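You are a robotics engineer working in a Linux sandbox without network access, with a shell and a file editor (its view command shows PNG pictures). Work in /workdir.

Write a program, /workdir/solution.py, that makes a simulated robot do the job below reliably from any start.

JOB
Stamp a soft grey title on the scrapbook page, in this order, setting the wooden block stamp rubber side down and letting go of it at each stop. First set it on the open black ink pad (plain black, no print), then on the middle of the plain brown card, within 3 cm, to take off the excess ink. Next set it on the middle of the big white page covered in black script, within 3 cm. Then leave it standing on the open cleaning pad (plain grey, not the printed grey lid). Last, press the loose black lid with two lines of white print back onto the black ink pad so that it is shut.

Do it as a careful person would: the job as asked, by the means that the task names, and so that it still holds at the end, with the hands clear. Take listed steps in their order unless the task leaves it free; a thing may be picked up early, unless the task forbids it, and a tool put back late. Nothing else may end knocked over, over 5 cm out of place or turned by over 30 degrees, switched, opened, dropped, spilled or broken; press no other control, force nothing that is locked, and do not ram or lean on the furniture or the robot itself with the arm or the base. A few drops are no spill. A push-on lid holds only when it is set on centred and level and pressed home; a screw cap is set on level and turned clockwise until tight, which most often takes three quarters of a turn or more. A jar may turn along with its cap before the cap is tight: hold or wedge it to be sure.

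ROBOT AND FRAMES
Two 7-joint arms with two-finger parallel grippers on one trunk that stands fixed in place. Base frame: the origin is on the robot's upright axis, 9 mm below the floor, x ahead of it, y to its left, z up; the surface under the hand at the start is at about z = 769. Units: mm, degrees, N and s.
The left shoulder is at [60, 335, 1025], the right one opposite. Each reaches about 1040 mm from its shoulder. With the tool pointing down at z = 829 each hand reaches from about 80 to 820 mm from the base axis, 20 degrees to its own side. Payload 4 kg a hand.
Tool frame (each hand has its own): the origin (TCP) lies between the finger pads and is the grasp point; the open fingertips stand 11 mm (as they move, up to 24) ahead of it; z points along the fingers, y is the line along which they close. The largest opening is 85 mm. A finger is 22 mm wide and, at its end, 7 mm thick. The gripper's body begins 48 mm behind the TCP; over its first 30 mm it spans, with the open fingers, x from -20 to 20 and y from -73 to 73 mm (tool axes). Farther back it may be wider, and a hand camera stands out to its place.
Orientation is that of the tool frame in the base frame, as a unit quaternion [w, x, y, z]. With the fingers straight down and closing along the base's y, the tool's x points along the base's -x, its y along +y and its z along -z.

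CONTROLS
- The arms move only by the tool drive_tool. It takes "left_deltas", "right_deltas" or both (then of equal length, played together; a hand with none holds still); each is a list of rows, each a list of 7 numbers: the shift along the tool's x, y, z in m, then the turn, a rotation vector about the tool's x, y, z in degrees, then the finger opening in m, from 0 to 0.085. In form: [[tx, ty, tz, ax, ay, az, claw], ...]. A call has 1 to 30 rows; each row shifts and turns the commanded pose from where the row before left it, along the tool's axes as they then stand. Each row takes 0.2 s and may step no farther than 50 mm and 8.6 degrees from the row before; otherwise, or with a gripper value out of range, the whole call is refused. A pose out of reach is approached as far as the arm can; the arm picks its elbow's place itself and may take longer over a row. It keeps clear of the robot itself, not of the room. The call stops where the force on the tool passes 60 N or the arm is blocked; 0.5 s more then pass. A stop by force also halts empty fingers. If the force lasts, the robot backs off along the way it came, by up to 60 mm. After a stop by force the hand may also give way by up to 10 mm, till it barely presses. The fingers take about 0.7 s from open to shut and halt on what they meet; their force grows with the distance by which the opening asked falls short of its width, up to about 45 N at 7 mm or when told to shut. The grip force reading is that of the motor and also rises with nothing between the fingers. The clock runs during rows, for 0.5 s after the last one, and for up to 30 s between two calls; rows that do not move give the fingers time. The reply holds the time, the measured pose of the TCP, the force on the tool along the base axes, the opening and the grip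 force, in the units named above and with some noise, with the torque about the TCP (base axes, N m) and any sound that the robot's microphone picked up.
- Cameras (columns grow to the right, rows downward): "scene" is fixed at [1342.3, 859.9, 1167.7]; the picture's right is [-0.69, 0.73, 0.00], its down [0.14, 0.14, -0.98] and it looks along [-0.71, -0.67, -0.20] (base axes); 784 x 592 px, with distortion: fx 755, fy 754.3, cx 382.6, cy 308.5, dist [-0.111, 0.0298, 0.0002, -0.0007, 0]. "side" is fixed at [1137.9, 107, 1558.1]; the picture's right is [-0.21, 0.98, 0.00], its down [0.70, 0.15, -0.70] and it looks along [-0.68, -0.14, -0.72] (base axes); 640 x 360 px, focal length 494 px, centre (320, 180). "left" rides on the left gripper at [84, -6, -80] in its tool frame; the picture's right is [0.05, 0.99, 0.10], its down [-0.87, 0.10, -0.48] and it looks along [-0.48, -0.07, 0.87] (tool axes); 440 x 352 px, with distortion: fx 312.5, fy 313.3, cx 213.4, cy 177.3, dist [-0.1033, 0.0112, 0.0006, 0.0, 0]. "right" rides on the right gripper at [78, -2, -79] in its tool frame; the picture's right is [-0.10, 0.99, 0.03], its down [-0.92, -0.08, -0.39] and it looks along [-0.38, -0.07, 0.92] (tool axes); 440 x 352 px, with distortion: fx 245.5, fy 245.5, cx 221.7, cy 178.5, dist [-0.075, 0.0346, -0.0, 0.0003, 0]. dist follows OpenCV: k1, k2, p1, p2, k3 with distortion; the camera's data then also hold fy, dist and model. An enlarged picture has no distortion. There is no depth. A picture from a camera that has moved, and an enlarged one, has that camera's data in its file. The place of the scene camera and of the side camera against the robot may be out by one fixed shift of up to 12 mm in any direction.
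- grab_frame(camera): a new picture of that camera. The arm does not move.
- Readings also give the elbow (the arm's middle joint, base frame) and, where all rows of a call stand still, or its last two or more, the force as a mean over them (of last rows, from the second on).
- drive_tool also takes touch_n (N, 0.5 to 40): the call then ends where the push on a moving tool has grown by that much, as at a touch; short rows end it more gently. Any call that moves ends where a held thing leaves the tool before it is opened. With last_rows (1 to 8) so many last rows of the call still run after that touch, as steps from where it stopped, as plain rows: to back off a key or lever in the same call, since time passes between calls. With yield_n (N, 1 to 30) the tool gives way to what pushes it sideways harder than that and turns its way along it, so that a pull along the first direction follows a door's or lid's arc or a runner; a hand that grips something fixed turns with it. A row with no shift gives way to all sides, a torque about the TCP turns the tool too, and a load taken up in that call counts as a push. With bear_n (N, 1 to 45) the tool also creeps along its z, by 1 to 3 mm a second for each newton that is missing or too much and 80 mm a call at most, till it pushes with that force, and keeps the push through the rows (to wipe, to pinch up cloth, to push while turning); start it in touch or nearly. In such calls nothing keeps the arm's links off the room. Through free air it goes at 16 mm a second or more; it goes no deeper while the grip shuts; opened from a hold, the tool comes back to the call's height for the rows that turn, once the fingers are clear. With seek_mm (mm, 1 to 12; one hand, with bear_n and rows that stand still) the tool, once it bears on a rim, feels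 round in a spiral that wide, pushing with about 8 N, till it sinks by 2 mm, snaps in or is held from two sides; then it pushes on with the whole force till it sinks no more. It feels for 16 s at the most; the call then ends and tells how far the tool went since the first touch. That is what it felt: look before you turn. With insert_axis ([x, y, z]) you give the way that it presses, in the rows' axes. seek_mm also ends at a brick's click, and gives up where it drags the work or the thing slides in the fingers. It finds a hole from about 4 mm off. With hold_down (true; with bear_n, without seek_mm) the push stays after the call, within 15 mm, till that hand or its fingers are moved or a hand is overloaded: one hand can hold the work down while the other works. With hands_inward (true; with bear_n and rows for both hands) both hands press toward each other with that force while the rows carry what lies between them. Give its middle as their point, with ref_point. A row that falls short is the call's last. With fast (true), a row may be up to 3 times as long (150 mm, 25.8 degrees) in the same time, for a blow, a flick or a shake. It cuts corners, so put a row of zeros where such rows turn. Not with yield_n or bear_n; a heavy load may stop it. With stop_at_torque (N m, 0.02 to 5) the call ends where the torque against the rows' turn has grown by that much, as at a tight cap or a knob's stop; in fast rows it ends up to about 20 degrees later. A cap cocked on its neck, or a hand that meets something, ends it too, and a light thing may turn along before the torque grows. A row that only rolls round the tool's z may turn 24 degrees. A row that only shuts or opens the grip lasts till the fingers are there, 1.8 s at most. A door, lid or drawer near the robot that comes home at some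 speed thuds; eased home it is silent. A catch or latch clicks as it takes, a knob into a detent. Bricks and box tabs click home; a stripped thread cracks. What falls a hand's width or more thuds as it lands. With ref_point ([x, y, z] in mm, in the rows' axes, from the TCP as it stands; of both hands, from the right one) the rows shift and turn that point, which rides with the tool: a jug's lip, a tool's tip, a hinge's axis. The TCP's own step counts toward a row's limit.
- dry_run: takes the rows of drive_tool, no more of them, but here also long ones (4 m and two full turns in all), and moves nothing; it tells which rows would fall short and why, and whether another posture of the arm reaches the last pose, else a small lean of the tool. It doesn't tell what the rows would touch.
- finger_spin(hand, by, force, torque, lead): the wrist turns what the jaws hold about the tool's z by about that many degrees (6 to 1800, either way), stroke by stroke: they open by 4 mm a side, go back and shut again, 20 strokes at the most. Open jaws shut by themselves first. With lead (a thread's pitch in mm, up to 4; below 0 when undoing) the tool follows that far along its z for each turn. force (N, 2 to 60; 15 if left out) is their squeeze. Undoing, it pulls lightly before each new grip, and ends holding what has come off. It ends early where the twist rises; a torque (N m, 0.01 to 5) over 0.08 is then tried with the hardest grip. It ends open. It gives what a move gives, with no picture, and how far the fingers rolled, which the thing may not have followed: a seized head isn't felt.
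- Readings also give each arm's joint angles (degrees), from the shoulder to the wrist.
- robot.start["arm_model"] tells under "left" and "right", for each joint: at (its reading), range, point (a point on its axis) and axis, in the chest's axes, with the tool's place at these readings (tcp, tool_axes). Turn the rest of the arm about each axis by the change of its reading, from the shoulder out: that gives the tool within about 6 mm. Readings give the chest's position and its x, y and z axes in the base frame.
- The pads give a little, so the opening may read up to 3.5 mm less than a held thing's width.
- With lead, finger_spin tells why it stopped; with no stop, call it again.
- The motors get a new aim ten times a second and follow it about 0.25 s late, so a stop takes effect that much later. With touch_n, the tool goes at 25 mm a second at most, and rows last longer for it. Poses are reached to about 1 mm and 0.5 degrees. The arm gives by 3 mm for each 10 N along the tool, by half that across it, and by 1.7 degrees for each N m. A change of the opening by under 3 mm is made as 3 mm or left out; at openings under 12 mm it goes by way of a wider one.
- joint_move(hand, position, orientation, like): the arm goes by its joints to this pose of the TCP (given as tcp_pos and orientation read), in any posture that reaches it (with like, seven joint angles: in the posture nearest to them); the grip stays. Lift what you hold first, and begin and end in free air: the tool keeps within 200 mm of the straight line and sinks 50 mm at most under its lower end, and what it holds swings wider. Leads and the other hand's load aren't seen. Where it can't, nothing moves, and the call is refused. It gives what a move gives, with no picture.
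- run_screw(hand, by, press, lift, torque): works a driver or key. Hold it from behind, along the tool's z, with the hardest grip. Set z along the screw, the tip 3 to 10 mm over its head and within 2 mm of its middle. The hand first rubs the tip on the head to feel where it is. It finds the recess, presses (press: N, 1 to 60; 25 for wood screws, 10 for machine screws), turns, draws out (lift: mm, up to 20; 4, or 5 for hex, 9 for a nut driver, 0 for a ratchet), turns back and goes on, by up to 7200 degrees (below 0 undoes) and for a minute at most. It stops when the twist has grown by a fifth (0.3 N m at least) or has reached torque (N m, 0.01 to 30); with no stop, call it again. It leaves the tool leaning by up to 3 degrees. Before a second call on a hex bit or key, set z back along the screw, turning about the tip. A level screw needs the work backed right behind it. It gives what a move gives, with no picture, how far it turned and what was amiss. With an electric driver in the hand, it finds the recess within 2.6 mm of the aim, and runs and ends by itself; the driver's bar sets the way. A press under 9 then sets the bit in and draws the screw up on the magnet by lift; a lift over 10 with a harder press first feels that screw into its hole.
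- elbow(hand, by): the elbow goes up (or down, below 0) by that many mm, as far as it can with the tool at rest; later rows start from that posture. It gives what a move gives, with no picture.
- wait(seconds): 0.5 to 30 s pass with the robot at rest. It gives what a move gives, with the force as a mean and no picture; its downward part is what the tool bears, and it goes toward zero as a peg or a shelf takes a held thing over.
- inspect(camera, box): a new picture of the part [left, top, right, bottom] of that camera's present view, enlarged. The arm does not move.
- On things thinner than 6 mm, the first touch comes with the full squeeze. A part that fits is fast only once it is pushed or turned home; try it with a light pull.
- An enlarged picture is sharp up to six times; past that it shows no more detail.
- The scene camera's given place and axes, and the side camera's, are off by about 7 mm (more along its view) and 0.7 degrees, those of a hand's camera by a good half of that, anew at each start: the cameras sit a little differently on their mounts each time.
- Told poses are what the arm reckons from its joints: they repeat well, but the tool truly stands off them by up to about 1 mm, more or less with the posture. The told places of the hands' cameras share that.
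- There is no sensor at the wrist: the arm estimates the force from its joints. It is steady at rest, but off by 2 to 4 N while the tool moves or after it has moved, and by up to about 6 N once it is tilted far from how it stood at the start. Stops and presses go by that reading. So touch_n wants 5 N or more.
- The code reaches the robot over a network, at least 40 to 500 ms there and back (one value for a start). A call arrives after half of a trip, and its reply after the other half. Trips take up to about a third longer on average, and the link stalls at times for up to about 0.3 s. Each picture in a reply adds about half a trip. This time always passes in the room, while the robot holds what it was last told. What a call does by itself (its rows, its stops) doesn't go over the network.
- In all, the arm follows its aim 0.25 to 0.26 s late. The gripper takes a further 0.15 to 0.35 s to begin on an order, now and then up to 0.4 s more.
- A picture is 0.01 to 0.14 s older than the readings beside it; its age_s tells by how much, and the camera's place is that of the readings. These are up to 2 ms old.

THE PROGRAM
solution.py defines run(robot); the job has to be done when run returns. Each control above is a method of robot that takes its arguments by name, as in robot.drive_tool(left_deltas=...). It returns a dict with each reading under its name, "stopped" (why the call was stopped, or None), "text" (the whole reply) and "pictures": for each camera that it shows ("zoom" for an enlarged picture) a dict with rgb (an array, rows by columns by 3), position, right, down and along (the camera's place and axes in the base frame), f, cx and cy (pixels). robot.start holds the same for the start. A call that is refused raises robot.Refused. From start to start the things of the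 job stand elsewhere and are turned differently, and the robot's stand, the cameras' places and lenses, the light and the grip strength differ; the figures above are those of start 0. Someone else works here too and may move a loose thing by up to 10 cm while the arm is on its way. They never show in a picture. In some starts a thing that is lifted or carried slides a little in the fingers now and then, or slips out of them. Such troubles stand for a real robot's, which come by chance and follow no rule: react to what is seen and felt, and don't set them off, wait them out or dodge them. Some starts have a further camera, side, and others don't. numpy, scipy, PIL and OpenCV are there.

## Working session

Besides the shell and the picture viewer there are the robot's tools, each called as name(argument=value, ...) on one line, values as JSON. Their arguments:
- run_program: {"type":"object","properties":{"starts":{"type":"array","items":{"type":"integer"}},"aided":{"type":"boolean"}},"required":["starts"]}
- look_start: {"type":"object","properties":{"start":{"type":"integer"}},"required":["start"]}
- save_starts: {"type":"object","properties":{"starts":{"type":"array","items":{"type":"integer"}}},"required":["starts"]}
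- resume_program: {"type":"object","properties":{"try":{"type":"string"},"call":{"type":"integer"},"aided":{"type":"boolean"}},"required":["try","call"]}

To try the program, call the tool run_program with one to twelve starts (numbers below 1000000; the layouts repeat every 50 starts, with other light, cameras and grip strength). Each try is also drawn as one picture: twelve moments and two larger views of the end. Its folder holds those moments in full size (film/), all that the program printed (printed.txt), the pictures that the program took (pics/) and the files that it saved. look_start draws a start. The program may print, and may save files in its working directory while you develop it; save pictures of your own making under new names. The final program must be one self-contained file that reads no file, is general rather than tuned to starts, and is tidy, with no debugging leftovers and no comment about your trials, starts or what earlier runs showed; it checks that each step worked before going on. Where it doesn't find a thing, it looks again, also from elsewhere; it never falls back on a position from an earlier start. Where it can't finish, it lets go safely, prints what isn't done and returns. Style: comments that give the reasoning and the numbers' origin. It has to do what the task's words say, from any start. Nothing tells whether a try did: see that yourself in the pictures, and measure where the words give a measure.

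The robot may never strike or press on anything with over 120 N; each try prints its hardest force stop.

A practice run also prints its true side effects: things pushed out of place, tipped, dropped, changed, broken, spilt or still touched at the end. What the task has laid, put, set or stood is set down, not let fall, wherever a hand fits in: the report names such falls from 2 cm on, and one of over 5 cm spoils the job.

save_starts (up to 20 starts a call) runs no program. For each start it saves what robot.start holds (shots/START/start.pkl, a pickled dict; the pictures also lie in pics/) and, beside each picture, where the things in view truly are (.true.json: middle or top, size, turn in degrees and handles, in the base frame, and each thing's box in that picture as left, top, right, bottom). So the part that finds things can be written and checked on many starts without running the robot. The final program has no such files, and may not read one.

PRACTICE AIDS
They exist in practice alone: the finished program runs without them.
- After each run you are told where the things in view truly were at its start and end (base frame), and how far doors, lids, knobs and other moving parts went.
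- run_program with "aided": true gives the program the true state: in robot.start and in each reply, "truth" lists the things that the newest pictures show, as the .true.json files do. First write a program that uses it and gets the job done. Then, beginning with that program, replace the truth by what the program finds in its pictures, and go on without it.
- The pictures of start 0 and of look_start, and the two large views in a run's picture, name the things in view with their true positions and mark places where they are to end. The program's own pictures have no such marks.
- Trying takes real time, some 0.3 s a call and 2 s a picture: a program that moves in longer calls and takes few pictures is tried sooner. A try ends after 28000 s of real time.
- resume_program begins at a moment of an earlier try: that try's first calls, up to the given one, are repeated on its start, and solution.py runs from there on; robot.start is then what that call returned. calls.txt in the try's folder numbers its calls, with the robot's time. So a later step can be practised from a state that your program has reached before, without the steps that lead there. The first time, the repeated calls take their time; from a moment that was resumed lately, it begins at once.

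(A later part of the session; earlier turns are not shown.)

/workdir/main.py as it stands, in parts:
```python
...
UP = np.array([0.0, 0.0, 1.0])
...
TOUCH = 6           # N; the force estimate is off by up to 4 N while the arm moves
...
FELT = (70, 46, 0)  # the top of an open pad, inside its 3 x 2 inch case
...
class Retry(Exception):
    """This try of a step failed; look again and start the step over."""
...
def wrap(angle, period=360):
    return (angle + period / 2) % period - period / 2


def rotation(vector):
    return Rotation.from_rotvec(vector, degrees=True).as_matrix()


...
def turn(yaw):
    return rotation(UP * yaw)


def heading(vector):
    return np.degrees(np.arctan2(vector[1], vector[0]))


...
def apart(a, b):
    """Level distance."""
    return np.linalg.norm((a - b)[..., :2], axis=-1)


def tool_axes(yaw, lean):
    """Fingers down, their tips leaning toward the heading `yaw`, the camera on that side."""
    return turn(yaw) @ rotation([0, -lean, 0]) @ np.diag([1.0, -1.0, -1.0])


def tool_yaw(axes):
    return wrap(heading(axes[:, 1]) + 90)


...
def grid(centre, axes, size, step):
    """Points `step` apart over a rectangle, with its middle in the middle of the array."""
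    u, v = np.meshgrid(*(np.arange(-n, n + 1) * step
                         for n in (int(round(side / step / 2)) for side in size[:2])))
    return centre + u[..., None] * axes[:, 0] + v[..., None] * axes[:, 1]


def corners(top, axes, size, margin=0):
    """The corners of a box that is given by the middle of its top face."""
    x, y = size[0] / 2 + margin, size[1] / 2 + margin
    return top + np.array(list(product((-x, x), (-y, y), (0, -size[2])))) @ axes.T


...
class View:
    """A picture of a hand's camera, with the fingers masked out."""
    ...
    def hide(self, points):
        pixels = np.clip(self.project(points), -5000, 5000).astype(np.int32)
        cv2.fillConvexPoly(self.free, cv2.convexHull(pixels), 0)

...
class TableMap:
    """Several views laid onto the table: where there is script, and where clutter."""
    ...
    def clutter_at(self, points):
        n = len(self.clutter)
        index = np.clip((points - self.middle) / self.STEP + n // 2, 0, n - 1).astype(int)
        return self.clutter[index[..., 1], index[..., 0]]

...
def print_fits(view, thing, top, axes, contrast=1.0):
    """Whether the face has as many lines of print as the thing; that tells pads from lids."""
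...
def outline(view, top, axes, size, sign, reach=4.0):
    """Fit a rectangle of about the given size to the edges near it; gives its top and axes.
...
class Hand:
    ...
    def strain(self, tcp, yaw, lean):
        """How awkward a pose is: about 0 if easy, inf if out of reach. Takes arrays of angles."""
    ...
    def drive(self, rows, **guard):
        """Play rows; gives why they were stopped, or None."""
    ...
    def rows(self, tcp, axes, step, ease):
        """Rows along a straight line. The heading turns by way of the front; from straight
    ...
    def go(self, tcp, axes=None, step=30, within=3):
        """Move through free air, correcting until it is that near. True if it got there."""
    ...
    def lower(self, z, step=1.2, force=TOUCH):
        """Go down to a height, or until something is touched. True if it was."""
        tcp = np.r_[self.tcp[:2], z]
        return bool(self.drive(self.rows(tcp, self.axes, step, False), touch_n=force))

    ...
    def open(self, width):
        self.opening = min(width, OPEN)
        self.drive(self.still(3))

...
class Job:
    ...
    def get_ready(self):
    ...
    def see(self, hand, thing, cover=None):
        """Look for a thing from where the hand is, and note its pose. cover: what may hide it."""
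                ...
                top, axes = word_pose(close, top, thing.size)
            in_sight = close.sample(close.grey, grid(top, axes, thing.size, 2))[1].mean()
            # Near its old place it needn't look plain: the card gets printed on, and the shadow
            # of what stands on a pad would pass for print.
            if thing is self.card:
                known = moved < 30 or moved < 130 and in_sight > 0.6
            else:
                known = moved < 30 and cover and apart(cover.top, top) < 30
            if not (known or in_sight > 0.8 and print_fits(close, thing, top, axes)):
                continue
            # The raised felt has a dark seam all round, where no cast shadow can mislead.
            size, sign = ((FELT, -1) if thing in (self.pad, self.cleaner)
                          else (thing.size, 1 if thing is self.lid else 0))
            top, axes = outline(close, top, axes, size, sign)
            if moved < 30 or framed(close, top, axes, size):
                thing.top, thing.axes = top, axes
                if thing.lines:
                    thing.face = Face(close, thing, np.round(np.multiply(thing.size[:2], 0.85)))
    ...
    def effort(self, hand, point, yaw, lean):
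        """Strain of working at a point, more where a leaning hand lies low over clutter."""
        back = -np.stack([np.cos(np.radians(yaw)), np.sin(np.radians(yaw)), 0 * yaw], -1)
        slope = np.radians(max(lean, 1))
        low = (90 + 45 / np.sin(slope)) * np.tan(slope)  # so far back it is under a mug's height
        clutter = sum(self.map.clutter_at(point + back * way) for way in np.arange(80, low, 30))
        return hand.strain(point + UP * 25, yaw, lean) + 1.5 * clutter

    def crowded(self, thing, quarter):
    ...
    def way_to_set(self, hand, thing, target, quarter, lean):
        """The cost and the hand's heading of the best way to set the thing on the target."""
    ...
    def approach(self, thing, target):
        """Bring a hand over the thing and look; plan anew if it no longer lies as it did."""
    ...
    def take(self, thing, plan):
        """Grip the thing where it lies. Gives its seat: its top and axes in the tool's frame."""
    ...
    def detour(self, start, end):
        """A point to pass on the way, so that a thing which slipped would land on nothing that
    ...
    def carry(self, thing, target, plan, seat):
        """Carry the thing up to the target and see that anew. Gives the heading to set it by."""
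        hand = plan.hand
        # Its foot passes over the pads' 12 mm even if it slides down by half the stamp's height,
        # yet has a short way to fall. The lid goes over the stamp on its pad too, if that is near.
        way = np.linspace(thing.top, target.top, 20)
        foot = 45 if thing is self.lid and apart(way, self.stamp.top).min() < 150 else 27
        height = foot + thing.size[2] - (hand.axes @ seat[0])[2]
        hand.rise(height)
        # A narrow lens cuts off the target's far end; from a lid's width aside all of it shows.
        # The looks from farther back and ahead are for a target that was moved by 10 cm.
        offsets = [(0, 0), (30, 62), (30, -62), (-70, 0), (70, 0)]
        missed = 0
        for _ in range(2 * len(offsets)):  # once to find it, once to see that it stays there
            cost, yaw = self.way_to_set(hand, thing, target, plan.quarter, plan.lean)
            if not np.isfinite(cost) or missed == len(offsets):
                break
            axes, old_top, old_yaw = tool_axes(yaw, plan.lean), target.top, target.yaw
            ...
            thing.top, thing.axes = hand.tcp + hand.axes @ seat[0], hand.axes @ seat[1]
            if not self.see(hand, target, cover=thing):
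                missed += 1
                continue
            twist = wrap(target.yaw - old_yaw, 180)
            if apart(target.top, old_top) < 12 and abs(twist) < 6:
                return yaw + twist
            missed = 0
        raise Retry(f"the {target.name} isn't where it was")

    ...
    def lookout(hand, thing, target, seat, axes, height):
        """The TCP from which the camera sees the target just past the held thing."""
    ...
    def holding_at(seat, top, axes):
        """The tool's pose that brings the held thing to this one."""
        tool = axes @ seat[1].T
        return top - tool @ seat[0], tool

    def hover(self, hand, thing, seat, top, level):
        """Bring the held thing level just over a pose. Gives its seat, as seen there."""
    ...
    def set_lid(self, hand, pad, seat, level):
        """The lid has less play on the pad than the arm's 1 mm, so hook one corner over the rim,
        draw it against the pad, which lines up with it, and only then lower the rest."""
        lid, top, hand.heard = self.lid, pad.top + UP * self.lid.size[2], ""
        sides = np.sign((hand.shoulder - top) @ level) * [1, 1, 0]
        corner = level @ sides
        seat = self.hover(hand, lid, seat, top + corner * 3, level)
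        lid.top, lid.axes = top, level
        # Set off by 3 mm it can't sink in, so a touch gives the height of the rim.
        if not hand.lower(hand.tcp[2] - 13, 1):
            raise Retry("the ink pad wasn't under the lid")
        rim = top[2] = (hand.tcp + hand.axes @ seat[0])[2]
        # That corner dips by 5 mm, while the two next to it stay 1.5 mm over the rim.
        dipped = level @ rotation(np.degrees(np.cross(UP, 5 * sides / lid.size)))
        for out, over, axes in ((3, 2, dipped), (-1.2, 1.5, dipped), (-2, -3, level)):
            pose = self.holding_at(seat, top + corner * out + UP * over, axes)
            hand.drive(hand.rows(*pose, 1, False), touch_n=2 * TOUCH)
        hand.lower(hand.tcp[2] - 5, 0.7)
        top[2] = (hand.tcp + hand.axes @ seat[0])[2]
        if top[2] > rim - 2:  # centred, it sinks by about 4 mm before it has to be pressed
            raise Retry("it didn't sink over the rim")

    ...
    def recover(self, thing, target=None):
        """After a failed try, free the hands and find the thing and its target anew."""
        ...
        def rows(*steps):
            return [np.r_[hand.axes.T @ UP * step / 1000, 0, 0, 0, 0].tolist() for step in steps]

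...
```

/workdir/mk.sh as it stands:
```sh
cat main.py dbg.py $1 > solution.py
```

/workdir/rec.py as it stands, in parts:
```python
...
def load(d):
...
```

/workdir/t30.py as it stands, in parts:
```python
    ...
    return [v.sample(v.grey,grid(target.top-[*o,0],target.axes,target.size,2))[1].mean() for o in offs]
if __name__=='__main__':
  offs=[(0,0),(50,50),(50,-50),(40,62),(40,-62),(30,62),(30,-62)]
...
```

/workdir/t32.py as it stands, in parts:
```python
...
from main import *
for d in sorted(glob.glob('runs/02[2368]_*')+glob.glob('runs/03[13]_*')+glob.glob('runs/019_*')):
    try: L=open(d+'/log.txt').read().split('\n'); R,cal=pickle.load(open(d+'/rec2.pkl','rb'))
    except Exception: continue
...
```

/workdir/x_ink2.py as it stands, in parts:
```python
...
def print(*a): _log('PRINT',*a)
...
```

run_program(starts=[36,43,40], aided=true)

```text
start 36: the program ran to its end; ended at 722 s after 404 calls; force stops 0; side effects: none; picture: runs/036_start36/film.png
truly, at the start (base frame, mm): road trip stamp middle [865.0, 3.0, 776.0], turned -123.0 degrees; black ink pad middle [798.0, -73.0, 769.0], turned -2.0 degrees; kraft card middle [918.0, 444.0, 763.0], its own corners [[969.0, 406.0, 763.0], [969.0, 482.0, 763.0], [868.0, 482.0, 763.0], [867.0, 406.0, 763.0]], 100% lying open; script scrapbook page middle [836.0, 230.0, 763.0], its own corners [[981.0, 70.0, 763.0], [996.0, 374.0, 763.0], [692.0, 390.0, 763.0], [676.0, 86.0, 763.0]], 100% lying open; stamp cleaning pad middle [456.0, 74.0, 769.0], turned 171.0 degrees; stamp cleaning pad lid middle [459.0, 211.0, 767.0], turned 48.0 degrees; pencil middle [566.0, 364.0, 767.0], turned 86.0 degrees; stylus middle [531.0, 384.0, 767.0], turned 86.0 degrees; journaling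 pen middle [613.0, 357.0, 767.0], turned 72.0 degrees; punch lever middle [518.0, -319.0, 800.0], turned to -0.0 degrees (shut 0.0, open 12.0); teal ink pad lid middle [553.0, 100.0, 775.0], turned 87.0 degrees; teal ink pad middle [553.0, 100.0, 769.0], turned 87.0 degrees; tag punch middle [525.0, -320.0, 778.0], turned 86.0 degrees; paper pad's cover middle [588.0, -173.0, 769.0], turned to -0.0 degrees (shut 0.0, open 180.0); teal dotted pad sheet middle [588.0, -173.0, 767.0], its own corners [[659.0, -253.0, 767.0], [667.0, -101.0, 767.0], [517.0, -92.0, 768.0], [508.0, -245.0, 768.0]], 100% lying open; paper pad middle [586.0, -173.0, 766.0], turned 87.0 degrees
truly, at the end (base frame, mm): road trip stamp middle [458.0, 74.0, 788.0], turned -178.0 degrees; black ink pad middle [797.0, -63.0, 769.0], turned -2.0 degrees; kraft card middle [918.0, 443.0, 763.0], its own corners [[968.0, 404.0, 763.0], [970.0, 480.0, 763.0], [868.0, 482.0, 763.0], [866.0, 406.0, 763.0]], 100% lying open; script scrapbook page middle [836.0, 230.0, 763.0], its own corners [[981.0, 70.0, 763.0], [996.0, 374.0, 763.0], [692.0, 390.0, 763.0], [676.0, 86.0, 763.0]], 100% lying open; stamp cleaning pad middle [456.0, 74.0, 769.0], turned 171.0 degrees; button box lid middle [643.0, 692.0, 838.0], turned 81.0 degrees; eraser middle [598.0, 523.0, 769.0], turned 125.0 degrees; stylus middle [531.0, 384.0, 767.0], turned 86.0 degrees; button box middle [643.0, 692.0, 802.0], turned 81.0 degrees; punch lever middle [518.0, -319.0, 800.0], turned to -0.0 degrees (shut 0.0, open 12.0); embossing crank middle [746.0, -373.0, 886.0], turned to 0.0 degrees (shut 0.0, open 1440.0); pencil middle [566.0, 364.0, 767.0], turned 86.0 degrees; journaling pen middle [613.0, 357.0, 767.0], turned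 72.0 degrees; tag punch middle [525.0, -320.0, 778.0], turned 86.0 degrees; coffee mug middle [776.0, 568.0, 810.0], turned 99.0 degrees; embossing machine middle [758.0, -478.0, 820.0], turned 97.0 degrees
truly, parts that move: punch lever turns from 0 (shut) to 12 (open) degrees: -0 at the start, -0 to -0 on the way, -0 at the end; paper pad's cover turns from 0 (shut) to 180 (open) degrees: -0 at the start, -0 to -0 on the way, -0 at the end; embossing crank turns from 0 (shut) to 1440 (open) degrees: 0 at the start, 0 to 0 on the way, 0 at the end; embossing folder's lid turns from 0 (shut) to 110 (open) degrees: -0 at the start, -0 to -0 on the way, -0 at the end; embossing folder slides from 0 (shut) to 200 (open) mm: 0 at the start, 0 to 0 on the way, 0 at the end; album cover turns from 0 (shut) to 180 (open) degrees: -0 at the start, -0 to -0 on the way, -0 at the end
Trouble with the black lid: it didn't sink over the rim. Looking again.
Trouble with the black lid: the ink pad wasn't under the lid. Looking again.
Trouble with the black lid: it didn't sink over the rim. Looking again.

start 43: the program ran to its end; ended at 576 s after 313 calls; force stops 0; side effects: none; picture: runs/036_start43/film.png
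truly, at the start (base frame, mm): road trip stamp middle [714.0, -37.0, 779.0], turned 32.0 degrees; black ink pad middle [804.0, -24.0, 772.0], turned -12.0 degrees; kraft card middle [865.0, 428.0, 767.0], its own corners [[917.0, 392.0, 767.0], [915.0, 468.0, 767.0], [813.0, 465.0, 767.0], [816.0, 388.0, 767.0]], 100% lying open; script scrapbook page middle [791.0, 211.0, 767.0], its own corners [[942.0, 57.0, 767.0], [946.0, 361.0, 767.0], [641.0, 366.0, 767.0], [637.0, 61.0, 767.0]], 100% lying open; stamp cleaning pad middle [385.0, 270.0, 772.0], turned -72.0 degrees; paper pad's cover middle [558.0, -201.0, 773.0], turned to -0.0 degrees (shut 0.0, open 180.0); teal dotted pad sheet middle [558.0, -201.0, 770.0], its own corners [[632.0, -278.0, 770.0], [635.0, -126.0, 770.0], [484.0, -123.0, 771.0], [481.0, -275.0, 771.0]], 100% lying open; blue check pad sheet middle [558.0, -201.0, 770.0], its own corners [[632.0, -278.0, 770.0], [635.0, -126.0, 770.0], [484.0, -123.0, 770.0], [481.0, -275.0, 770.0]], 100% lying open; yellow leaf pad sheet middle [558.0, -201.0, 769.0], its own corners [[632.0, -278.0, 769.0], [635.0, -126.0, 769.0], [484.0, -123.0, 770.0], [481.0, -275.0, 770.0]], 100% lying open; paper pad middle [556.0, -201.0, 770.0], turned 89.0 degrees; stamp cleaning pad lid middle [428.0, 157.0, 770.0], turned 133.0 degrees; brown sprig pad sheet middle [558.0, -201.0, 769.0], its own corners [[632.0, -278.0, 769.0], [635.0, -126.0, 769.0], [484.0, -123.0, 769.0], [481.0, -275.0, 769.0]], 100% lying open; coral striped pad sheet middle [558.0, -201.0, 769.0], its own corners [[632.0, -278.0, 769.0], [635.0, -126.0, 769.0], [484.0, -123.0, 769.0], [481.0, -275.0, 769.0]], 100% lying open; grey honeycomb pad sheet middle [558.0, -201.0, 768.0], its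 own corners [[632.0, -278.0, 768.0], [635.0, -126.0, 768.0], [484.0, -123.0, 768.0], [481.0, -275.0, 768.0]], 100% lying open; stylus middle [474.0, 285.0, 770.0], turned 96.0 degrees; teal ink pad lid middle [513.0, 70.0, 778.0], turned 89.0 degrees
truly, at the end (base frame, mm): road trip stamp middle [385.0, 270.0, 791.0], turned -71.0 degrees; black ink pad middle [805.0, -25.0, 772.0], turned -12.0 degrees; kraft card middle [865.0, 429.0, 767.0], its own corners [[917.0, 393.0, 767.0], [915.0, 469.0, 767.0], [813.0, 466.0, 767.0], [816.0, 389.0, 767.0]], 100% lying open; script scrapbook page middle [791.0, 211.0, 767.0], its own corners [[941.0, 57.0, 767.0], [946.0, 361.0, 767.0], [641.0, 366.0, 767.0], [637.0, 61.0, 767.0]], 100% lying open; stamp cleaning pad middle [385.0, 270.0, 772.0], turned -72.0 degrees; button box lid middle [581.0, 660.0, 841.0], turned 96.0 degrees; embossing crank middle [694.0, -397.0, 890.0], turned to 0.0 degrees (shut 0.0, open 1440.0); eraser middle [444.0, 472.0, 772.0], turned 97.0 degrees; button box middle [581.0, 660.0, 805.0], turned 96.0 degrees; punch lever middle [458.0, -370.0, 803.0], turned to -0.0 degrees (shut 0.0, open 12.0); coffee mug middle [711.0, 515.0, 813.0], turned 87.0 degrees; embossing machine middle [706.0, -502.0, 823.0], turned 96.0 degrees; pencil middle [532.0, 376.0, 770.0], turned 81.0 degrees; tag punch middle [466.0, -369.0, 781.0], turned 92.0 degrees; journaling pen middle [575.0, 315.0, 771.0], turned 82.0 degrees; blank gift tag middle [634.0, -352.0, 767.0], its own corners [[605.0, -374.0, 767.0], [674.0, -376.0, 767.0], [675.0, -331.0, 767.0], [606.0, -329.0, 767.0]], 100% lying open
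truly, parts that move: paper pad's cover turns from 0 (shut) to 180 (open) degrees: -0 at the start, -0 to -0 on the way, -0 at the end; punch lever turns from 0 (shut) to 12 (open) degrees: -0 at the start, -0 to -0 on the way, -0 at the end; embossing crank turns from 0 (shut) to 1440 (open) degrees: 0 at the start, 0 to 0 on the way, 0 at the end; embossing folder's lid turns from 0 (shut) to 110 (open) degrees: -0 at the start, -0 to -0 on the way, -0 at the end; embossing folder slides from 0 (shut) to 200 (open) mm: 0 at the start, 0 to 0 on the way, 0 at the end; album cover turns from 0 (shut) to 180 (open) degrees: -0 at the start, -0 to -0 on the way, -0 at the end
Trouble with the stamp: it slipped out of the fingers. Looking again.

start 40: the program ran to its end; ended at 648 s after 335 calls; force stops 0; side effects: none; picture: runs/036_start40/film.png
truly, at the start (base frame, mm): road trip stamp middle [524.0, 47.0, 775.0], turned -129.0 degrees; black ink pad middle [630.0, 4.0, 768.0], turned -105.0 degrees; kraft card middle [593.0, -423.0, 762.0], its own corners [[538.0, -392.0, 762.0], [547.0, -467.0, 762.0], [648.0, -455.0, 762.0], [639.0, -379.0, 762.0]], 100% lying open; script scrapbook page middle [646.0, -200.0, 762.0], its own corners [[482.0, -61.0, 762.0], [506.0, -364.0, 762.0], [810.0, -340.0, 762.0], [786.0, -36.0, 762.0]], 100% lying open; stamp cleaning pad middle [727.0, -48.0, 769.0], turned -166.0 degrees; glue stick cap middle [570.0, 367.0, 842.0], turned -29.0 degrees; embossing crank middle [653.0, 405.0, 885.0], turned to 0.0 degrees (shut 0.0, open 1440.0); glue stick middle [570.0, 367.0, 803.0], turned -29.0 degrees; mint card middle [487.0, 191.0, 762.0], its own corners [[432.0, 222.0, 762.0], [442.0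, 146.0, 762.0], [543.0, 159.0, 762.0], [533.0, 235.0, 762.0]], 100% lying open; ink dauber middle [425.0, 352.0, 790.0], turned -86.0 degrees; paper burnisher middle [516.0, 108.0, 765.0], turned 6.0 degrees; pink dotted paper middle [649.0, 222.0, 763.0], its own corners [[560.0, 283.0, 763.0], [587.0, 133.0, 763.0], [737.0, 160.0, 763.0], [710.0, 310.0, 763.0]], 100% lying open; green sprig paper middle [654.0, 230.0, 763.0], its own corners [[571.0, 299.0, 763.0], [585.0, 147.0, 763.0], [737.0, 161.0, 763.0], [723.0, 313.0, 763.0]], 100% lying open; yellow check paper middle [659.0, 238.0, 762.0], its own corners [[583.0, 314.0, 762.0], [583.0, 162.0, 762.0], [736.0, 163.0, 762.0], [735.0, 315.0, 762.0]], 100% lying open; embossing folder's lid middle [531.0, 492.0, 800.0], turned to -0.0 degrees (shut 0.0, open 110.0); embossing folder middle [534.0, 493.0, 795.0], slid to 0.0 (shut 0.0, open 200.0)
truly, at the end (base frame, mm): road trip stamp middle [728.0, -48.0, 787.0], turned -166.0 degrees; black ink pad middle [632.0, 5.0, 768.0], turned -106.0 degrees; kraft card middle [595.0, -424.0, 762.0], its own corners [[540.0, -391.0, 762.0], [548.0, -467.0, 762.0], [649.0, -456.0, 762.0], [641.0, -380.0, 762.0]], 100% lying open; script scrapbook page middle [646.0, -200.0, 762.0], its own corners [[482.0, -61.0, 762.0], [506.0, -364.0, 762.0], [810.0, -340.0, 762.0], [786.0, -36.0, 762.0]], 100% lying open; stamp cleaning pad middle [727.0, -48.0, 769.0], turned -166.0 degrees; embossing folder's lid middle [531.0, 492.0, 800.0], turned to -0.0 degrees (shut 0.0, open 110.0); embossing crank middle [653.0, 405.0, 885.0], turned to 0.0 degrees (shut 0.0, open 1440.0); embossing folder middle [534.0, 493.0, 795.0], slid to 0.0 (shut 0.0, open 200.0); glue stick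 cap middle [570.0, 367.0, 842.0], turned -29.0 degrees; sage flowered scrap middle [516.0, -596.0, 774.0], its own corners [[498.0, -580.0, 773.0], [498.0, -612.0, 773.0], [534.0, -613.0, 775.0], [534.0, -581.0, 775.0]], 100% lying open; narrow paper strip middle [551.0, -582.0, 775.0], its own corners [[502.0, -572.0, 774.0], [501.0, -581.0, 774.0], [600.0, -591.0, 776.0], [601.0, -583.0, 776.0]], 100% lying open; floral die cut middle [561.0, -584.0, 777.0], its own corners [[553.0, -562.0, 777.0], [551.0, -604.0, 776.0], [570.0, -605.0, 777.0], [572.0, -563.0, 777.0]], 100% lying open; embossing machine middle [636.0, 509.0, 819.0], turned -81.0 degrees; yellow honeycomb tag middle [588.0, -573.0, 776.0], its own corners [[584.0, -556.0, 775.0], [579.0, -590.0, 777.0], [596.0, -590.0, 777.0], [593.0, -556.0, 775.0]], 100% lying open; kraft paper strip middle [532.0, -635.0, 777.0], its own corners [[526.0, -597.0, 777.0], [526.0, -672.0, 776.0], [538.0, -672.0, 776.0], [538.0, -597.0, 777.0]], 100% lying open; orange paper strip middle [586.0, -601.0, 777.0], its own corners [[538.0, -596.0, 778.0], [538.0, -607.0, 777.0], [633.0, -606.0, 776.0], [633.0, -595.0, 777.0]], 100% lying open
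truly, parts that move: embossing crank turns from 0 (shut) to 1440 (open) degrees: 0 at the start, 0 to 0 on the way, 0 at the end; embossing folder's lid turns from 0 (shut) to 110 (open) degrees: -0 at the start, -0 to -0 on the way, -0 at the end; embossing folder slides from 0 (shut) to 200 (open) mm: 0 at the start, 0 to 0 on the way, 0 at the end; punch lever turns from 0 (shut) to 12 (open) degrees: -0 at the start, -0 to -0 on the way, -0 at the end; paper pad's cover turns from 0 (shut) to 180 (open) degrees: -0 at the start, -0 to -0 on the way, -0 at the end
Trouble with the stamp: it slipped out of the fingers. Looking again.
Trouble with the black lid: the ink pad isn't where it was. Looking again.
```

```bash
cd /workdir; grep -n -B3 "MOVED coffee" runs/036_start36/log.txt | sed -E 's/ q \[[^]]*\]//; s/ +/ /g' | cut -c1-130 | head -12; for s in 36 40; do echo == $s; awk '/PLAN black lid/{p=1} p' runs/036_start$s/log.txt | grep -E "^(PLAN|SEE ink|SPOT|PRINT T|SEAT)|MOVED black ink pad \[" | sed -E 's/ +/ /g; s/^SEAT.*ERR/  seat ERR/; s/\[[^]]*\] \(\(.*\)\)//' | cut -c1-110; done
```

```text
136- MOVED road trip stamp [742.0, 199.0, 802.0] -126.0 -> [845.0, 457.0, 804.0] -100.0 0
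137- 131 245.7 d left 5 [869.0, 503.4, 821.1] 0 40 F [-1.0, -4.2, -0.3] w 44.0 
138- MOVED road trip stamp [845.0, 457.0, 804.0] -100.0 -> [877.0, 506.0, 804.0] -90.0 1
139: MOVED coffee mug [767.0, 536.0, 810.0] 83.0 -> [776.0, 568.0, 810.0] 99.0 0
== 36
PLAN black lid>ink pad 3.5 right q0 lean 22
SPOT #93 [[(0.79, [798.0, -72.0])]]
SEE ink pad True #94  ERR [ 0.84 0.28 -0. ] yaw -0.2 tilt 0.0/0
  seat ERR [ 1.65 -0.78 -1.1 ] yaw 0.2 tilt 0.7/0
  seat ERR [ 1. -1.62 -1.17] yaw -0.3 tilt 0.4/1
 MOVED black ink pad [798.0, -73.0, 769.0] -2.0 -> [799.0, -69.0, 769.0] -2.0 0
PRINT Trouble with the black lid: it didn't sink over the rim. Looking again.
SPOT #101 [[(0.78, [802.0, -69.0])]]
SEE ink pad True #102  ERR [ 1.26 -0.95 -0. ] yaw -0.2 tilt 0.0/0
PLAN black lid>ink pad 4.8 left q2 lean 37
SPOT #105 [[(0.73, [797.0, -69.0])]]
SEE ink pad True #106  ERR [-2.28 -1.31 1.2 ] yaw -0.2 tilt 0.0/0
  seat ERR [-1.74 -2.19 -0.44] yaw -0.2 tilt 0.5/0
  seat ERR [-2.09 -1.6 -0.1 ] yaw 0.1 tilt 0.5/1
PRINT Trouble with the black lid: the ink pad wasn't under the lid. Looking again.
SPOT #113 [[(0.74, [798.0, -70.0])]]
SEE ink pad True #114  ERR [-2.59 -1.74 1.2 ] yaw -0.2 tilt 0.0/0
PLAN black lid>ink pad 5.5 right q0 lean 22
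SPOT #117 [[(0.72, [799.0, -68.0])]]
SEE ink pad True #118  ERR [ 0.58 -0.42 -0. ] yaw 0.0 tilt 0.0/0
  seat ERR [ 1.78 -1.41 -0.51] yaw -0.1 tilt 0.6/0
  seat ERR [ 1.35 -0.98 -0.91] yaw -0.0 tilt 0.4/1
 MOVED black ink pad [799.0, -68.0, 769.0] -2.0 -> [800.0, -65.0, 769.0] -2.0 0
 MOVED black ink pad [800.0, -65.0, 769.0] -2.0 -> [801.0, -63.0, 769.0] -2.0 0
 MOVED black ink pad [802.0, -63.0, 769.0] -2.0 -> [800.0, -63.0, 769.0] -2.0 0
PRINT Trouble with the black lid: it didn't sink over the rim. Looking again.
SPOT #125 [[(0.79, [802.0, -65.0])]]
SEE ink pad True #126  ERR [ 0.56 -0.81 -0. ] yaw 0.0 tilt 0.0/0
PLAN black lid>ink pad 6.8 left q2 lean 37
SPOT #129 [[(0.74, [798.0, -64.0])]]
SEE ink pad True #130  ERR [-2.69 -1.14 1.2 ] yaw 0.0 tilt 0.0/0
  seat ERR [-1.96 -1.43 -0.67] yaw 0.5 tilt 0.6/0
  seat ERR [-1.58 -1.85 -0.48] yaw -0.1 tilt 0.1/0
 MOVED black ink pad [802.0, -65.0, 769.0] -2.0 -> [797.0, -63.0, 769.0] -2.0 0
== 40
PLAN black lid>ink pad 1.3 left q3 lean 22
SPOT #95 [[(0.46, [631.0, 2.0])]]
SEE ink pad False #96  ERR [ 0.87 -0.38 0.49] yaw -0.6 tilt 0.0/0
SPOT #97 [[(0.34, [621.0, 5.0])]]
SEE ink pad False #97  ERR [ 0.87 -0.38 0.49] yaw -0.6 tilt 0.0/0
SPOT #98 [[]]
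SEE ink pad False #98  ERR [ 0.87 -0.38 0.49] yaw -0.6 tilt 0.0/0
PRINT Trouble with the black lid: the ink pad isn't where it was. Looking again.
SPOT #101 [[(0.81, [629.0, 4.0])]]
SEE ink pad True #102  ERR [ 0.09 -0.44 0.07] yaw -0.4 tilt 0.0/0
PLAN black lid>ink pad 2.0 right q3 lean 31
SPOT #105 [[(0.48, [634.0, 4.0])]]
SEE ink pad False #106  ERR [ 0.09 -0.44 0.07] yaw -0.4 tilt 0.0/0
SPOT #107 [[(0.49, [631.0, 3.0])]]
SEE ink pad False #108  ERR [ 0.09 -0.44 0.07] yaw -0.4 tilt 0.0/0
SPOT #109 [[(0.71, [632.0, 2.0])]]
SEE ink pad True #110  ERR [ 0.86 -0.55 0.49] yaw -0.6 tilt 0.0/0
  seat ERR [ 1.59 -0.65 0.17] yaw -0.2 tilt 0.2/0
  seat ERR [ 0.39 -0.06 0.93] yaw 0.4 tilt 1.7/2
 MOVED black ink pad [630.0, 4.0, 768.0] -105.0 -> [633.0, 5.0, 768.0] -106.0 0
```

```bash
cd /workdir && awk '/PLAN black lid/{p=1} p' runs/036_start36/log.txt | awk '/^SEAT/{n++} /^PRINT|^SEE black/{n=0; print "--"} n==2' | sed -E 's/ q \[[^]]*\]//; s/ +/ /g; s/\((left|right) hand\)//; s/\.0\b//g; s/\[.touch_n.\]/T/; s/MOVED black ink pad( lid)? \[[^>]*>/   mv\1/' | grep -v "^SEAR\|^REF\|^SEAT" | cut -c1-105 | awk '/^--/{k=0} {k++} k<15' | uniq
```

```text
--
 246 424.1 d right 3 [792.9, -74.6, 805.8] -2 22 F [-0.8, -0.8, -0.9] w 55.2 
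    mv lid [794, -74, 786] -2 0
 247 427.2 d right 14 [793.1, -74.5, 799.7] -2 22 F [-1.1, -0.3, 1.2] w 55.2 T stopped in row 12 : the fo
    mv lid [795, -74, 779] -2 0
 248 428.6 d right 3 [791.4, -75.8, 801.8] -2 26 F [0, 0, -0.1] w 55.2 T 
    mv lid [795, -74, 782] -2 6
 249 430.7 d right 7 [796.3, -71.6, 800.3] -2 26 F [-0.8, 0.4, 0.4] w 55.2 T 
    mv [799, -69, 769] -2 0
    mv lid [799, -69, 780] -2 6
 250 432.4 d right 5 [798.1, -69.7, 799.4] -2 22 F [-1.2, -1.5, 3.8] w 55.2 T 
    mv lid [799, -69, 779] -2 0
 251 434.7 d right 8 [798.8, -69.5, 799.1] -2 22 F [-2.7, -1.5, 8.3] w 55.2 T 
 252 436 d right 3 [797.8, -69.8, 804.2] -2 22 F [-1.8, -0.3, 0.1] w 55.2 
--
 286 501.2 d left 3 [787.8, -65.4, 806.1] -2 37 F [-1.5, -2.5, 0.1] w 55.2 
    mv lid [796, -64, 786] 178 0
 287 504.7 d left 14 [788.4, -65.5, 799.1] -2 37 F [-1.6, -1.6, 5.5] w 55.2 T 
    mv lid [797, -65, 779] 178 0
 288 506 d left 3 [787.8, -65.1, 806.9] -2 37 F [-1.1, -1.2, -0.7] w 55.2 
    mv lid [796, -64, 787] 178 0
 289 507.3 d left 3 [787.8, -65.3, 813.7] -2 37 F [-1.5, -0.7, -1.7] w 55.2 
    mv lid [796, -65, 793] 178 0
 290 511.8 d left 19 [662.4, 3.1, 813.2] -94 37 F [-1.3, 1.4, -2.5] w 55.2 
    mv lid [663, -2, 791] 86 0
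 291 514.3 d left 9 [662.6, 2.4, 789.2] -94 37 F [-2.8, 0.5, -0.4] w 55.2 T 
    mv lid [663, -3, 767] 86 0
 292 516 d left 3 [662.5, 2.8, 788] -94 37 F [-2, 1.1, -2.4] w 71.2 
--
 322 571.6 d right 3 [794.4, -71.1, 805.7] -1 22 F [-0.2, 1.6, 0.6] w 55.2 
    mv lid [795, -70, 786] -1 1
 323 572.9 d right 3 [794.5, -70.9, 804.6] -2 22 F [-0.5, 1.7, 0.7] w 55.2 
 324 575.6 d right 14 [794.4, -70.7, 799.7] -2 22 F [0.3, 0.7, 2.8] w 55.2 T stopped in row 10 : the forc
    mv lid [795, -70, 780] -2 0
 325 577 d right 3 [793.5, -72.4, 801.3] -2 26 F [0, 2, 0.2] w 55.2 T 
    mv lid [796, -70, 782] -3 7
 326 579.1 d right 7 [797, -67.2, 800.9] -2 26 F [-0.8, 1.1, 0.5] w 55.2 T 
    mv [800, -65, 769] -2 0
    mv lid [799, -65, 781] -2 6
 327 581 d right 6 [800.1, -65.4, 799.4] -1 22 F [-1.2, -0.3, 2.7] w 55.2 T 
    mv [801, -63, 769] -2 0
    mv lid [801, -64, 779] -1 1
--
 363 649.7 d left 3 [788.3, -60.4, 805] -2 37 F [-0.5, -2.3, -1.7] w 55.2 
    mv lid [796, -60, 786] 178 0
 364 653.3 d left 14 [787.9, -60.9, 798.1] -2 37 F [-1.4, -1.8, -0.4] w 55.2 T stopped in row 14 : the fo
    mv lid [796, -60, 779] 178 1
 365 654.8 d left 4 [788, -57.2, 799.9] -2 40 F [-1.5, -0.1, -2.8] w 55.2 T 
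    mv lid [797, -58, 781] 178 6
 366 656.9 d left 7 [791.9, -62.8, 798.5] -2 41 F [-1.7, -1.4, -1.5] w 55.2 T 
    mv lid [801, -64, 780] 178 7
 367 658.6 d left 5 [792.8, -64.1, 795.3] -2 37 F [-1.3, -0.6, -2.3] w 55.2 T 
    mv lid [801, -64, 776] 178 0
 368 661.2 d left 8 [793.5, -65, 794.9] -2 37 F [-2, -1.9, -1.1] w 55.2 T stopped in row 8 : the force on
 369 662.9 d left 3 [793.4, -64.9, 794.7] -2 37 F [-1.8, -1.9, -2] w 71.2 
 370 665.4 d left 9 [793.2, -64.6, 894.7] -2 37 F [0.3, -0.9, -2.6] w 71.2 
--
```

```bash
cd /workdir && cat > t33.py <<'E'
import glob,re,pickle,numpy as np,cv2
from main import *
from types import SimpleNamespace as NS
def view(r,cal):
    p=dict(r['pic']); p['rgb']=cv2.imdecode(p['rgb'],1)
    m,t=cal[r['hand']]; return View(NS(mount=m,table=t,width=r['w'],tcp=r['p'],axes=r['R'],cast=None),p)
if __name__=='__main__':
  E=[]
  for d in sorted(glob.glob('runs/02[68]_*')+glob.glob('runs/03[13]_*')):
    R,cal=pickle.load(open(d+'/rec2.pkl','rb'))
    for r in R:
        if r['holds'] and r['tag'] in('see ink pad',) and 'dist' not in r['pic']:
            v=view(r,cal); top,axes=r['known']['ink pad']; a=turn(tool_yaw(r['R']))
            if abs(a[:,0]@axes[:,0])<.8: continue
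            t0,a0=outline(v,top,axes,FELT,-1); row=[]
            for cut in(22,7):
                v.hide(corners(t0+a[:,0]*(cut+50),a,(100,120,0)))
                t1,a1=outline(v,t0+[1.5,-1,0],a0@turn(2),FELT,-1); row+=[*(a0.T@(t1-t0))[:2],heading((a0.T@a1)[:,0])]
            E.append(row)
  E=np.array(E); print(len(E)); print(np.percentile(abs(E),[50,80,100],axis=0).round(2))
  ims=[]
  for d,card,mug in(('036_start36',(918,444),(767,536)),('036_start43',(865,428),(711,514)),('033_start164',(929,458),(780,553))):
    R,cal=pickle.load(open('runs/'+d+'/rec2.pkl','rb')); M=TableMap([view(r,cal) for r in R[:8]])
    c=np.r_[card,0.]; im=cv2.cvtColor(np.uint8(255*M.clutter_at(grid(c,np.eye(3),(500,500),1))),8)
    cv2.circle(im,tuple(np.subtract(mug,card)+250),42,(0,0,255),1); ims.append(im[100:450,:350])
    print(d,[(y,round(float(sum(M.clutter_at(c-turn(y)[:,0]*w) for w in range(80,134,30))),1),round(float(sum(M.clutter_at(c-turn(y)[:,0]*w) for w in range(80,214,30))),1)) for y in range(-30,41,10)])
  cv2.imwrite('o.png',np.hstack(ims))
E
python3 t33.py; grep -l "MOVED coffee" runs/*/log.txt; python3 - <<'E'
import json,glob
o=[]
for d in sorted(glob.glob('/workdir/shots/*'),key=lambda d:int(d.split('/')[-1])):
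    T={}
    for f in glob.glob(d+'/pics/*.true.json'):
        t=json.load(open(f)); t=t['things'] if isinstance(t,dict) else t
        T.update({x['name']:x['centre'] for x in t})
    c=T.get('kraft card'); p=T.get('script scrapbook page')
    if p and p[1]>0: o.append((d.split('/')[-1],c,T.get('coffee mug')))
print(o)
E
```

```text
30
[[0.09 0.03 0.   0.09 0.03 0.  ]
 [0.17 0.06 0.   0.17 0.06 0.  ]
 [2.57 0.08 0.15 2.57 0.08 0.15]]
036_start36 [(-30, 0.2, 1.9), (-20, 0.1, 1.3), (-10, 0.1, 0.4), (0, 0.1, 0.1), (10, 0.1, 0.1), (20, 0.1, 0.1), (30, 0.1, 0.1), (40, 0.1, 0.1)]
036_start43 [(-30, 0.5, 2.7), (-20, 0.9, 3.1), (-10, 1.1, 2.7), (0, 1.2, 1.9), (10, 1.1, 1.4), (20, 1.0, 1.2), (30, 0.8, 0.9), (40, 0.6, 0.6)]
033_start164 [(-30, 0.2, 1.7), (-20, 0.1, 1.0), (-10, 0.1, 0.2), (0, 0.1, 0.1), (10, 0.1, 0.1), (20, 0.1, 0.1), (30, 0.1, 0.1), (40, 0.1, 0.1)]
runs/036_start36/log.txt
[('14', [929.0, 458.0, 769.0], None)]
```

View /workdir/o.png

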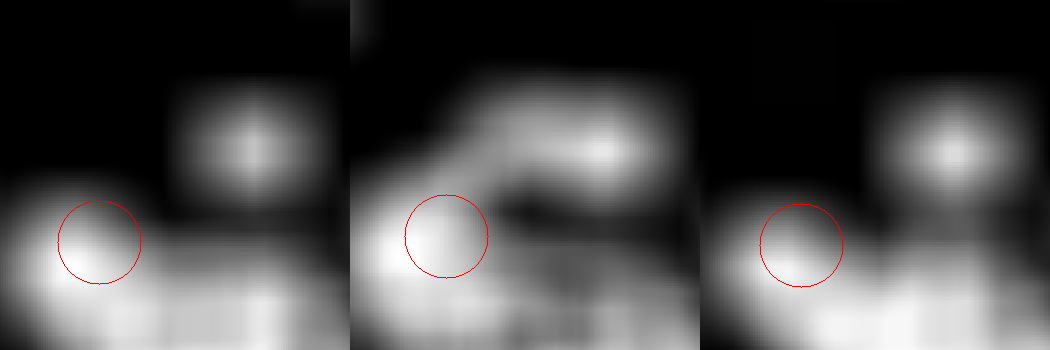

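```bash
cd /workdir && python3 - <<'E'
s=open('main.py').read()
def ed(a,b):
    global s
    assert s.count(a)==1,a
    s=s.replace(a,b)
a=s.index("        # A narrow lens cuts off the target's far end"); b=s.index("""        raise Retry(f"the {target.name} isn't where it was")""")
s=s[:a]+'''        for _ in range(4):  # if it has been moved, follow it until it stays in one place
            cost, yaw = self.way_to_set(hand, thing, target, plan.quarter, plan.lean)
            if not np.isfinite(cost):
                break
            axes, old_top, old_yaw = tool_axes(yaw, plan.lean), target.top, target.yaw
            tcp = self.lookout(hand, thing, target, seat, axes, height)
            for via in self.detour(hand.tcp, tcp):
                hand.go(via, tool_axes((yaw + tool_yaw(hand.axes)) / 2, plan.lean), step=20)
            hand.go(tcp, axes, step=20)
            thing.top, thing.axes = hand.tcp + hand.axes @ seat[0], hand.axes @ seat[1]
            # Searching this low could knock something over, so that is left to the empty hand.
            # By the third try that has found the target twice, and only this view is poor.
            if not self.see(hand, target, cover=thing) and sum(self.tried.values()) < 3:
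                break
            twist = wrap(target.yaw - old_yaw, 180)
            if apart(target.top, old_top) < 12 and abs(twist) < 6:
                return yaw + twist
'''+s[b:]
ed("""            if not (known or in_sight > 0.8 and print_fits(close, thing, top, axes)):
""","""            enough = in_sight > (0.5 if moved < 30 else 0.8)  # a narrow lens cuts off one end
            if not (known or enough and print_fits(close, thing, top, axes)):
""")
ed("""        clutter = sum(self.map.clutter_at(point + back * way) for way in np.arange(80, low, 30))
        return hand.strain(point + UP * 25, yaw, lean) + 1.5 * clutter
""","""        # It also looks from 8 cm farther back; being higher there, that counts for less.
        clutter = sum(self.map.clutter_at(point + back * way) * (1.5 if way < low else 0.4)
                      for way in np.arange(80, low + 80, 30))
        return hand.strain(point + UP * 25, yaw, lean) + clutter
""")
ed("""        # Set off by 3 mm it can't sink in, so a touch gives the height of the rim.
        if not hand.lower(hand.tcp[2] - 13, 1):""","""        # Set off by 3 mm it can't sink in, so a touch gives the height of the rim. That is 5 mm
        # down, but the arm gives and lags by up to twice that before it feels anything.
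        if not hand.lower(hand.tcp[2] - 18, 1):""")
open('main.py','w').write(s)
E
cp main.py main_v10.py
cat > x_hook.py <<'E'

def _hook(s):
    s.get_ready(); lid,pad=s.lid,s.pad; out={k:'' for k in 'ABC'}
    plan=s.approach(lid,pad); hand=plan.hand; seat=s.take(lid,plan)
    for n in range(18):
        k='ABC'[n%3]
        try:
            level=turn(s.carry(lid,pad,plan,seat)-90*plan.quarter)
            top=pad.top+UP*lid.size[2]; sides=np.sign((hand.shoulder-top)@level)*[1,1,0]; corner=level@sides
            seat=s.hover(hand,lid,seat,top+corner*3,level); hand.lower(hand.tcp[2]-18,1)
            top[2]=(hand.tcp+hand.axes@seat[0])[2]
            for o,over,dip in {'A':((3,2,5),(-1.2,1.5,5),(-2,-3,0)),'B':((3,2,5),(-1,1.5,5),(-4,-3,0)),'C':((3,2,5),(-1,1.5,5),(-2.5,-1,2.5),(-3,-3,0))}[k]:
                axes=level@rotation(np.degrees(np.cross(UP,dip*sides/lid.size)))
                hand.drive(hand.rows(*s.holding_at(seat,top+corner*o+UP*over,axes),1,False),touch_n=2*TOUCH)
            hand.drive(hand.rows(hand.tcp-UP*1.5,hand.axes,1,False))
            out[k]+=f" {_T['black ink pad lid']['centre'][2]-_T['black ink pad']['centre'][2]:.0f}"
            hand.go(hand.tcp+UP*8,step=1)
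        except Retry as e:
            out[k]+=' x'; s.recover(lid,pad); plan=s.approach(lid,pad); hand=plan.hand; seat=s.take(lid,plan)
    print(plan.quarter,plan.lean,out)
Job.run=_hook
E
sh mk.sh x_hook.py
```

```text
(no output)
```

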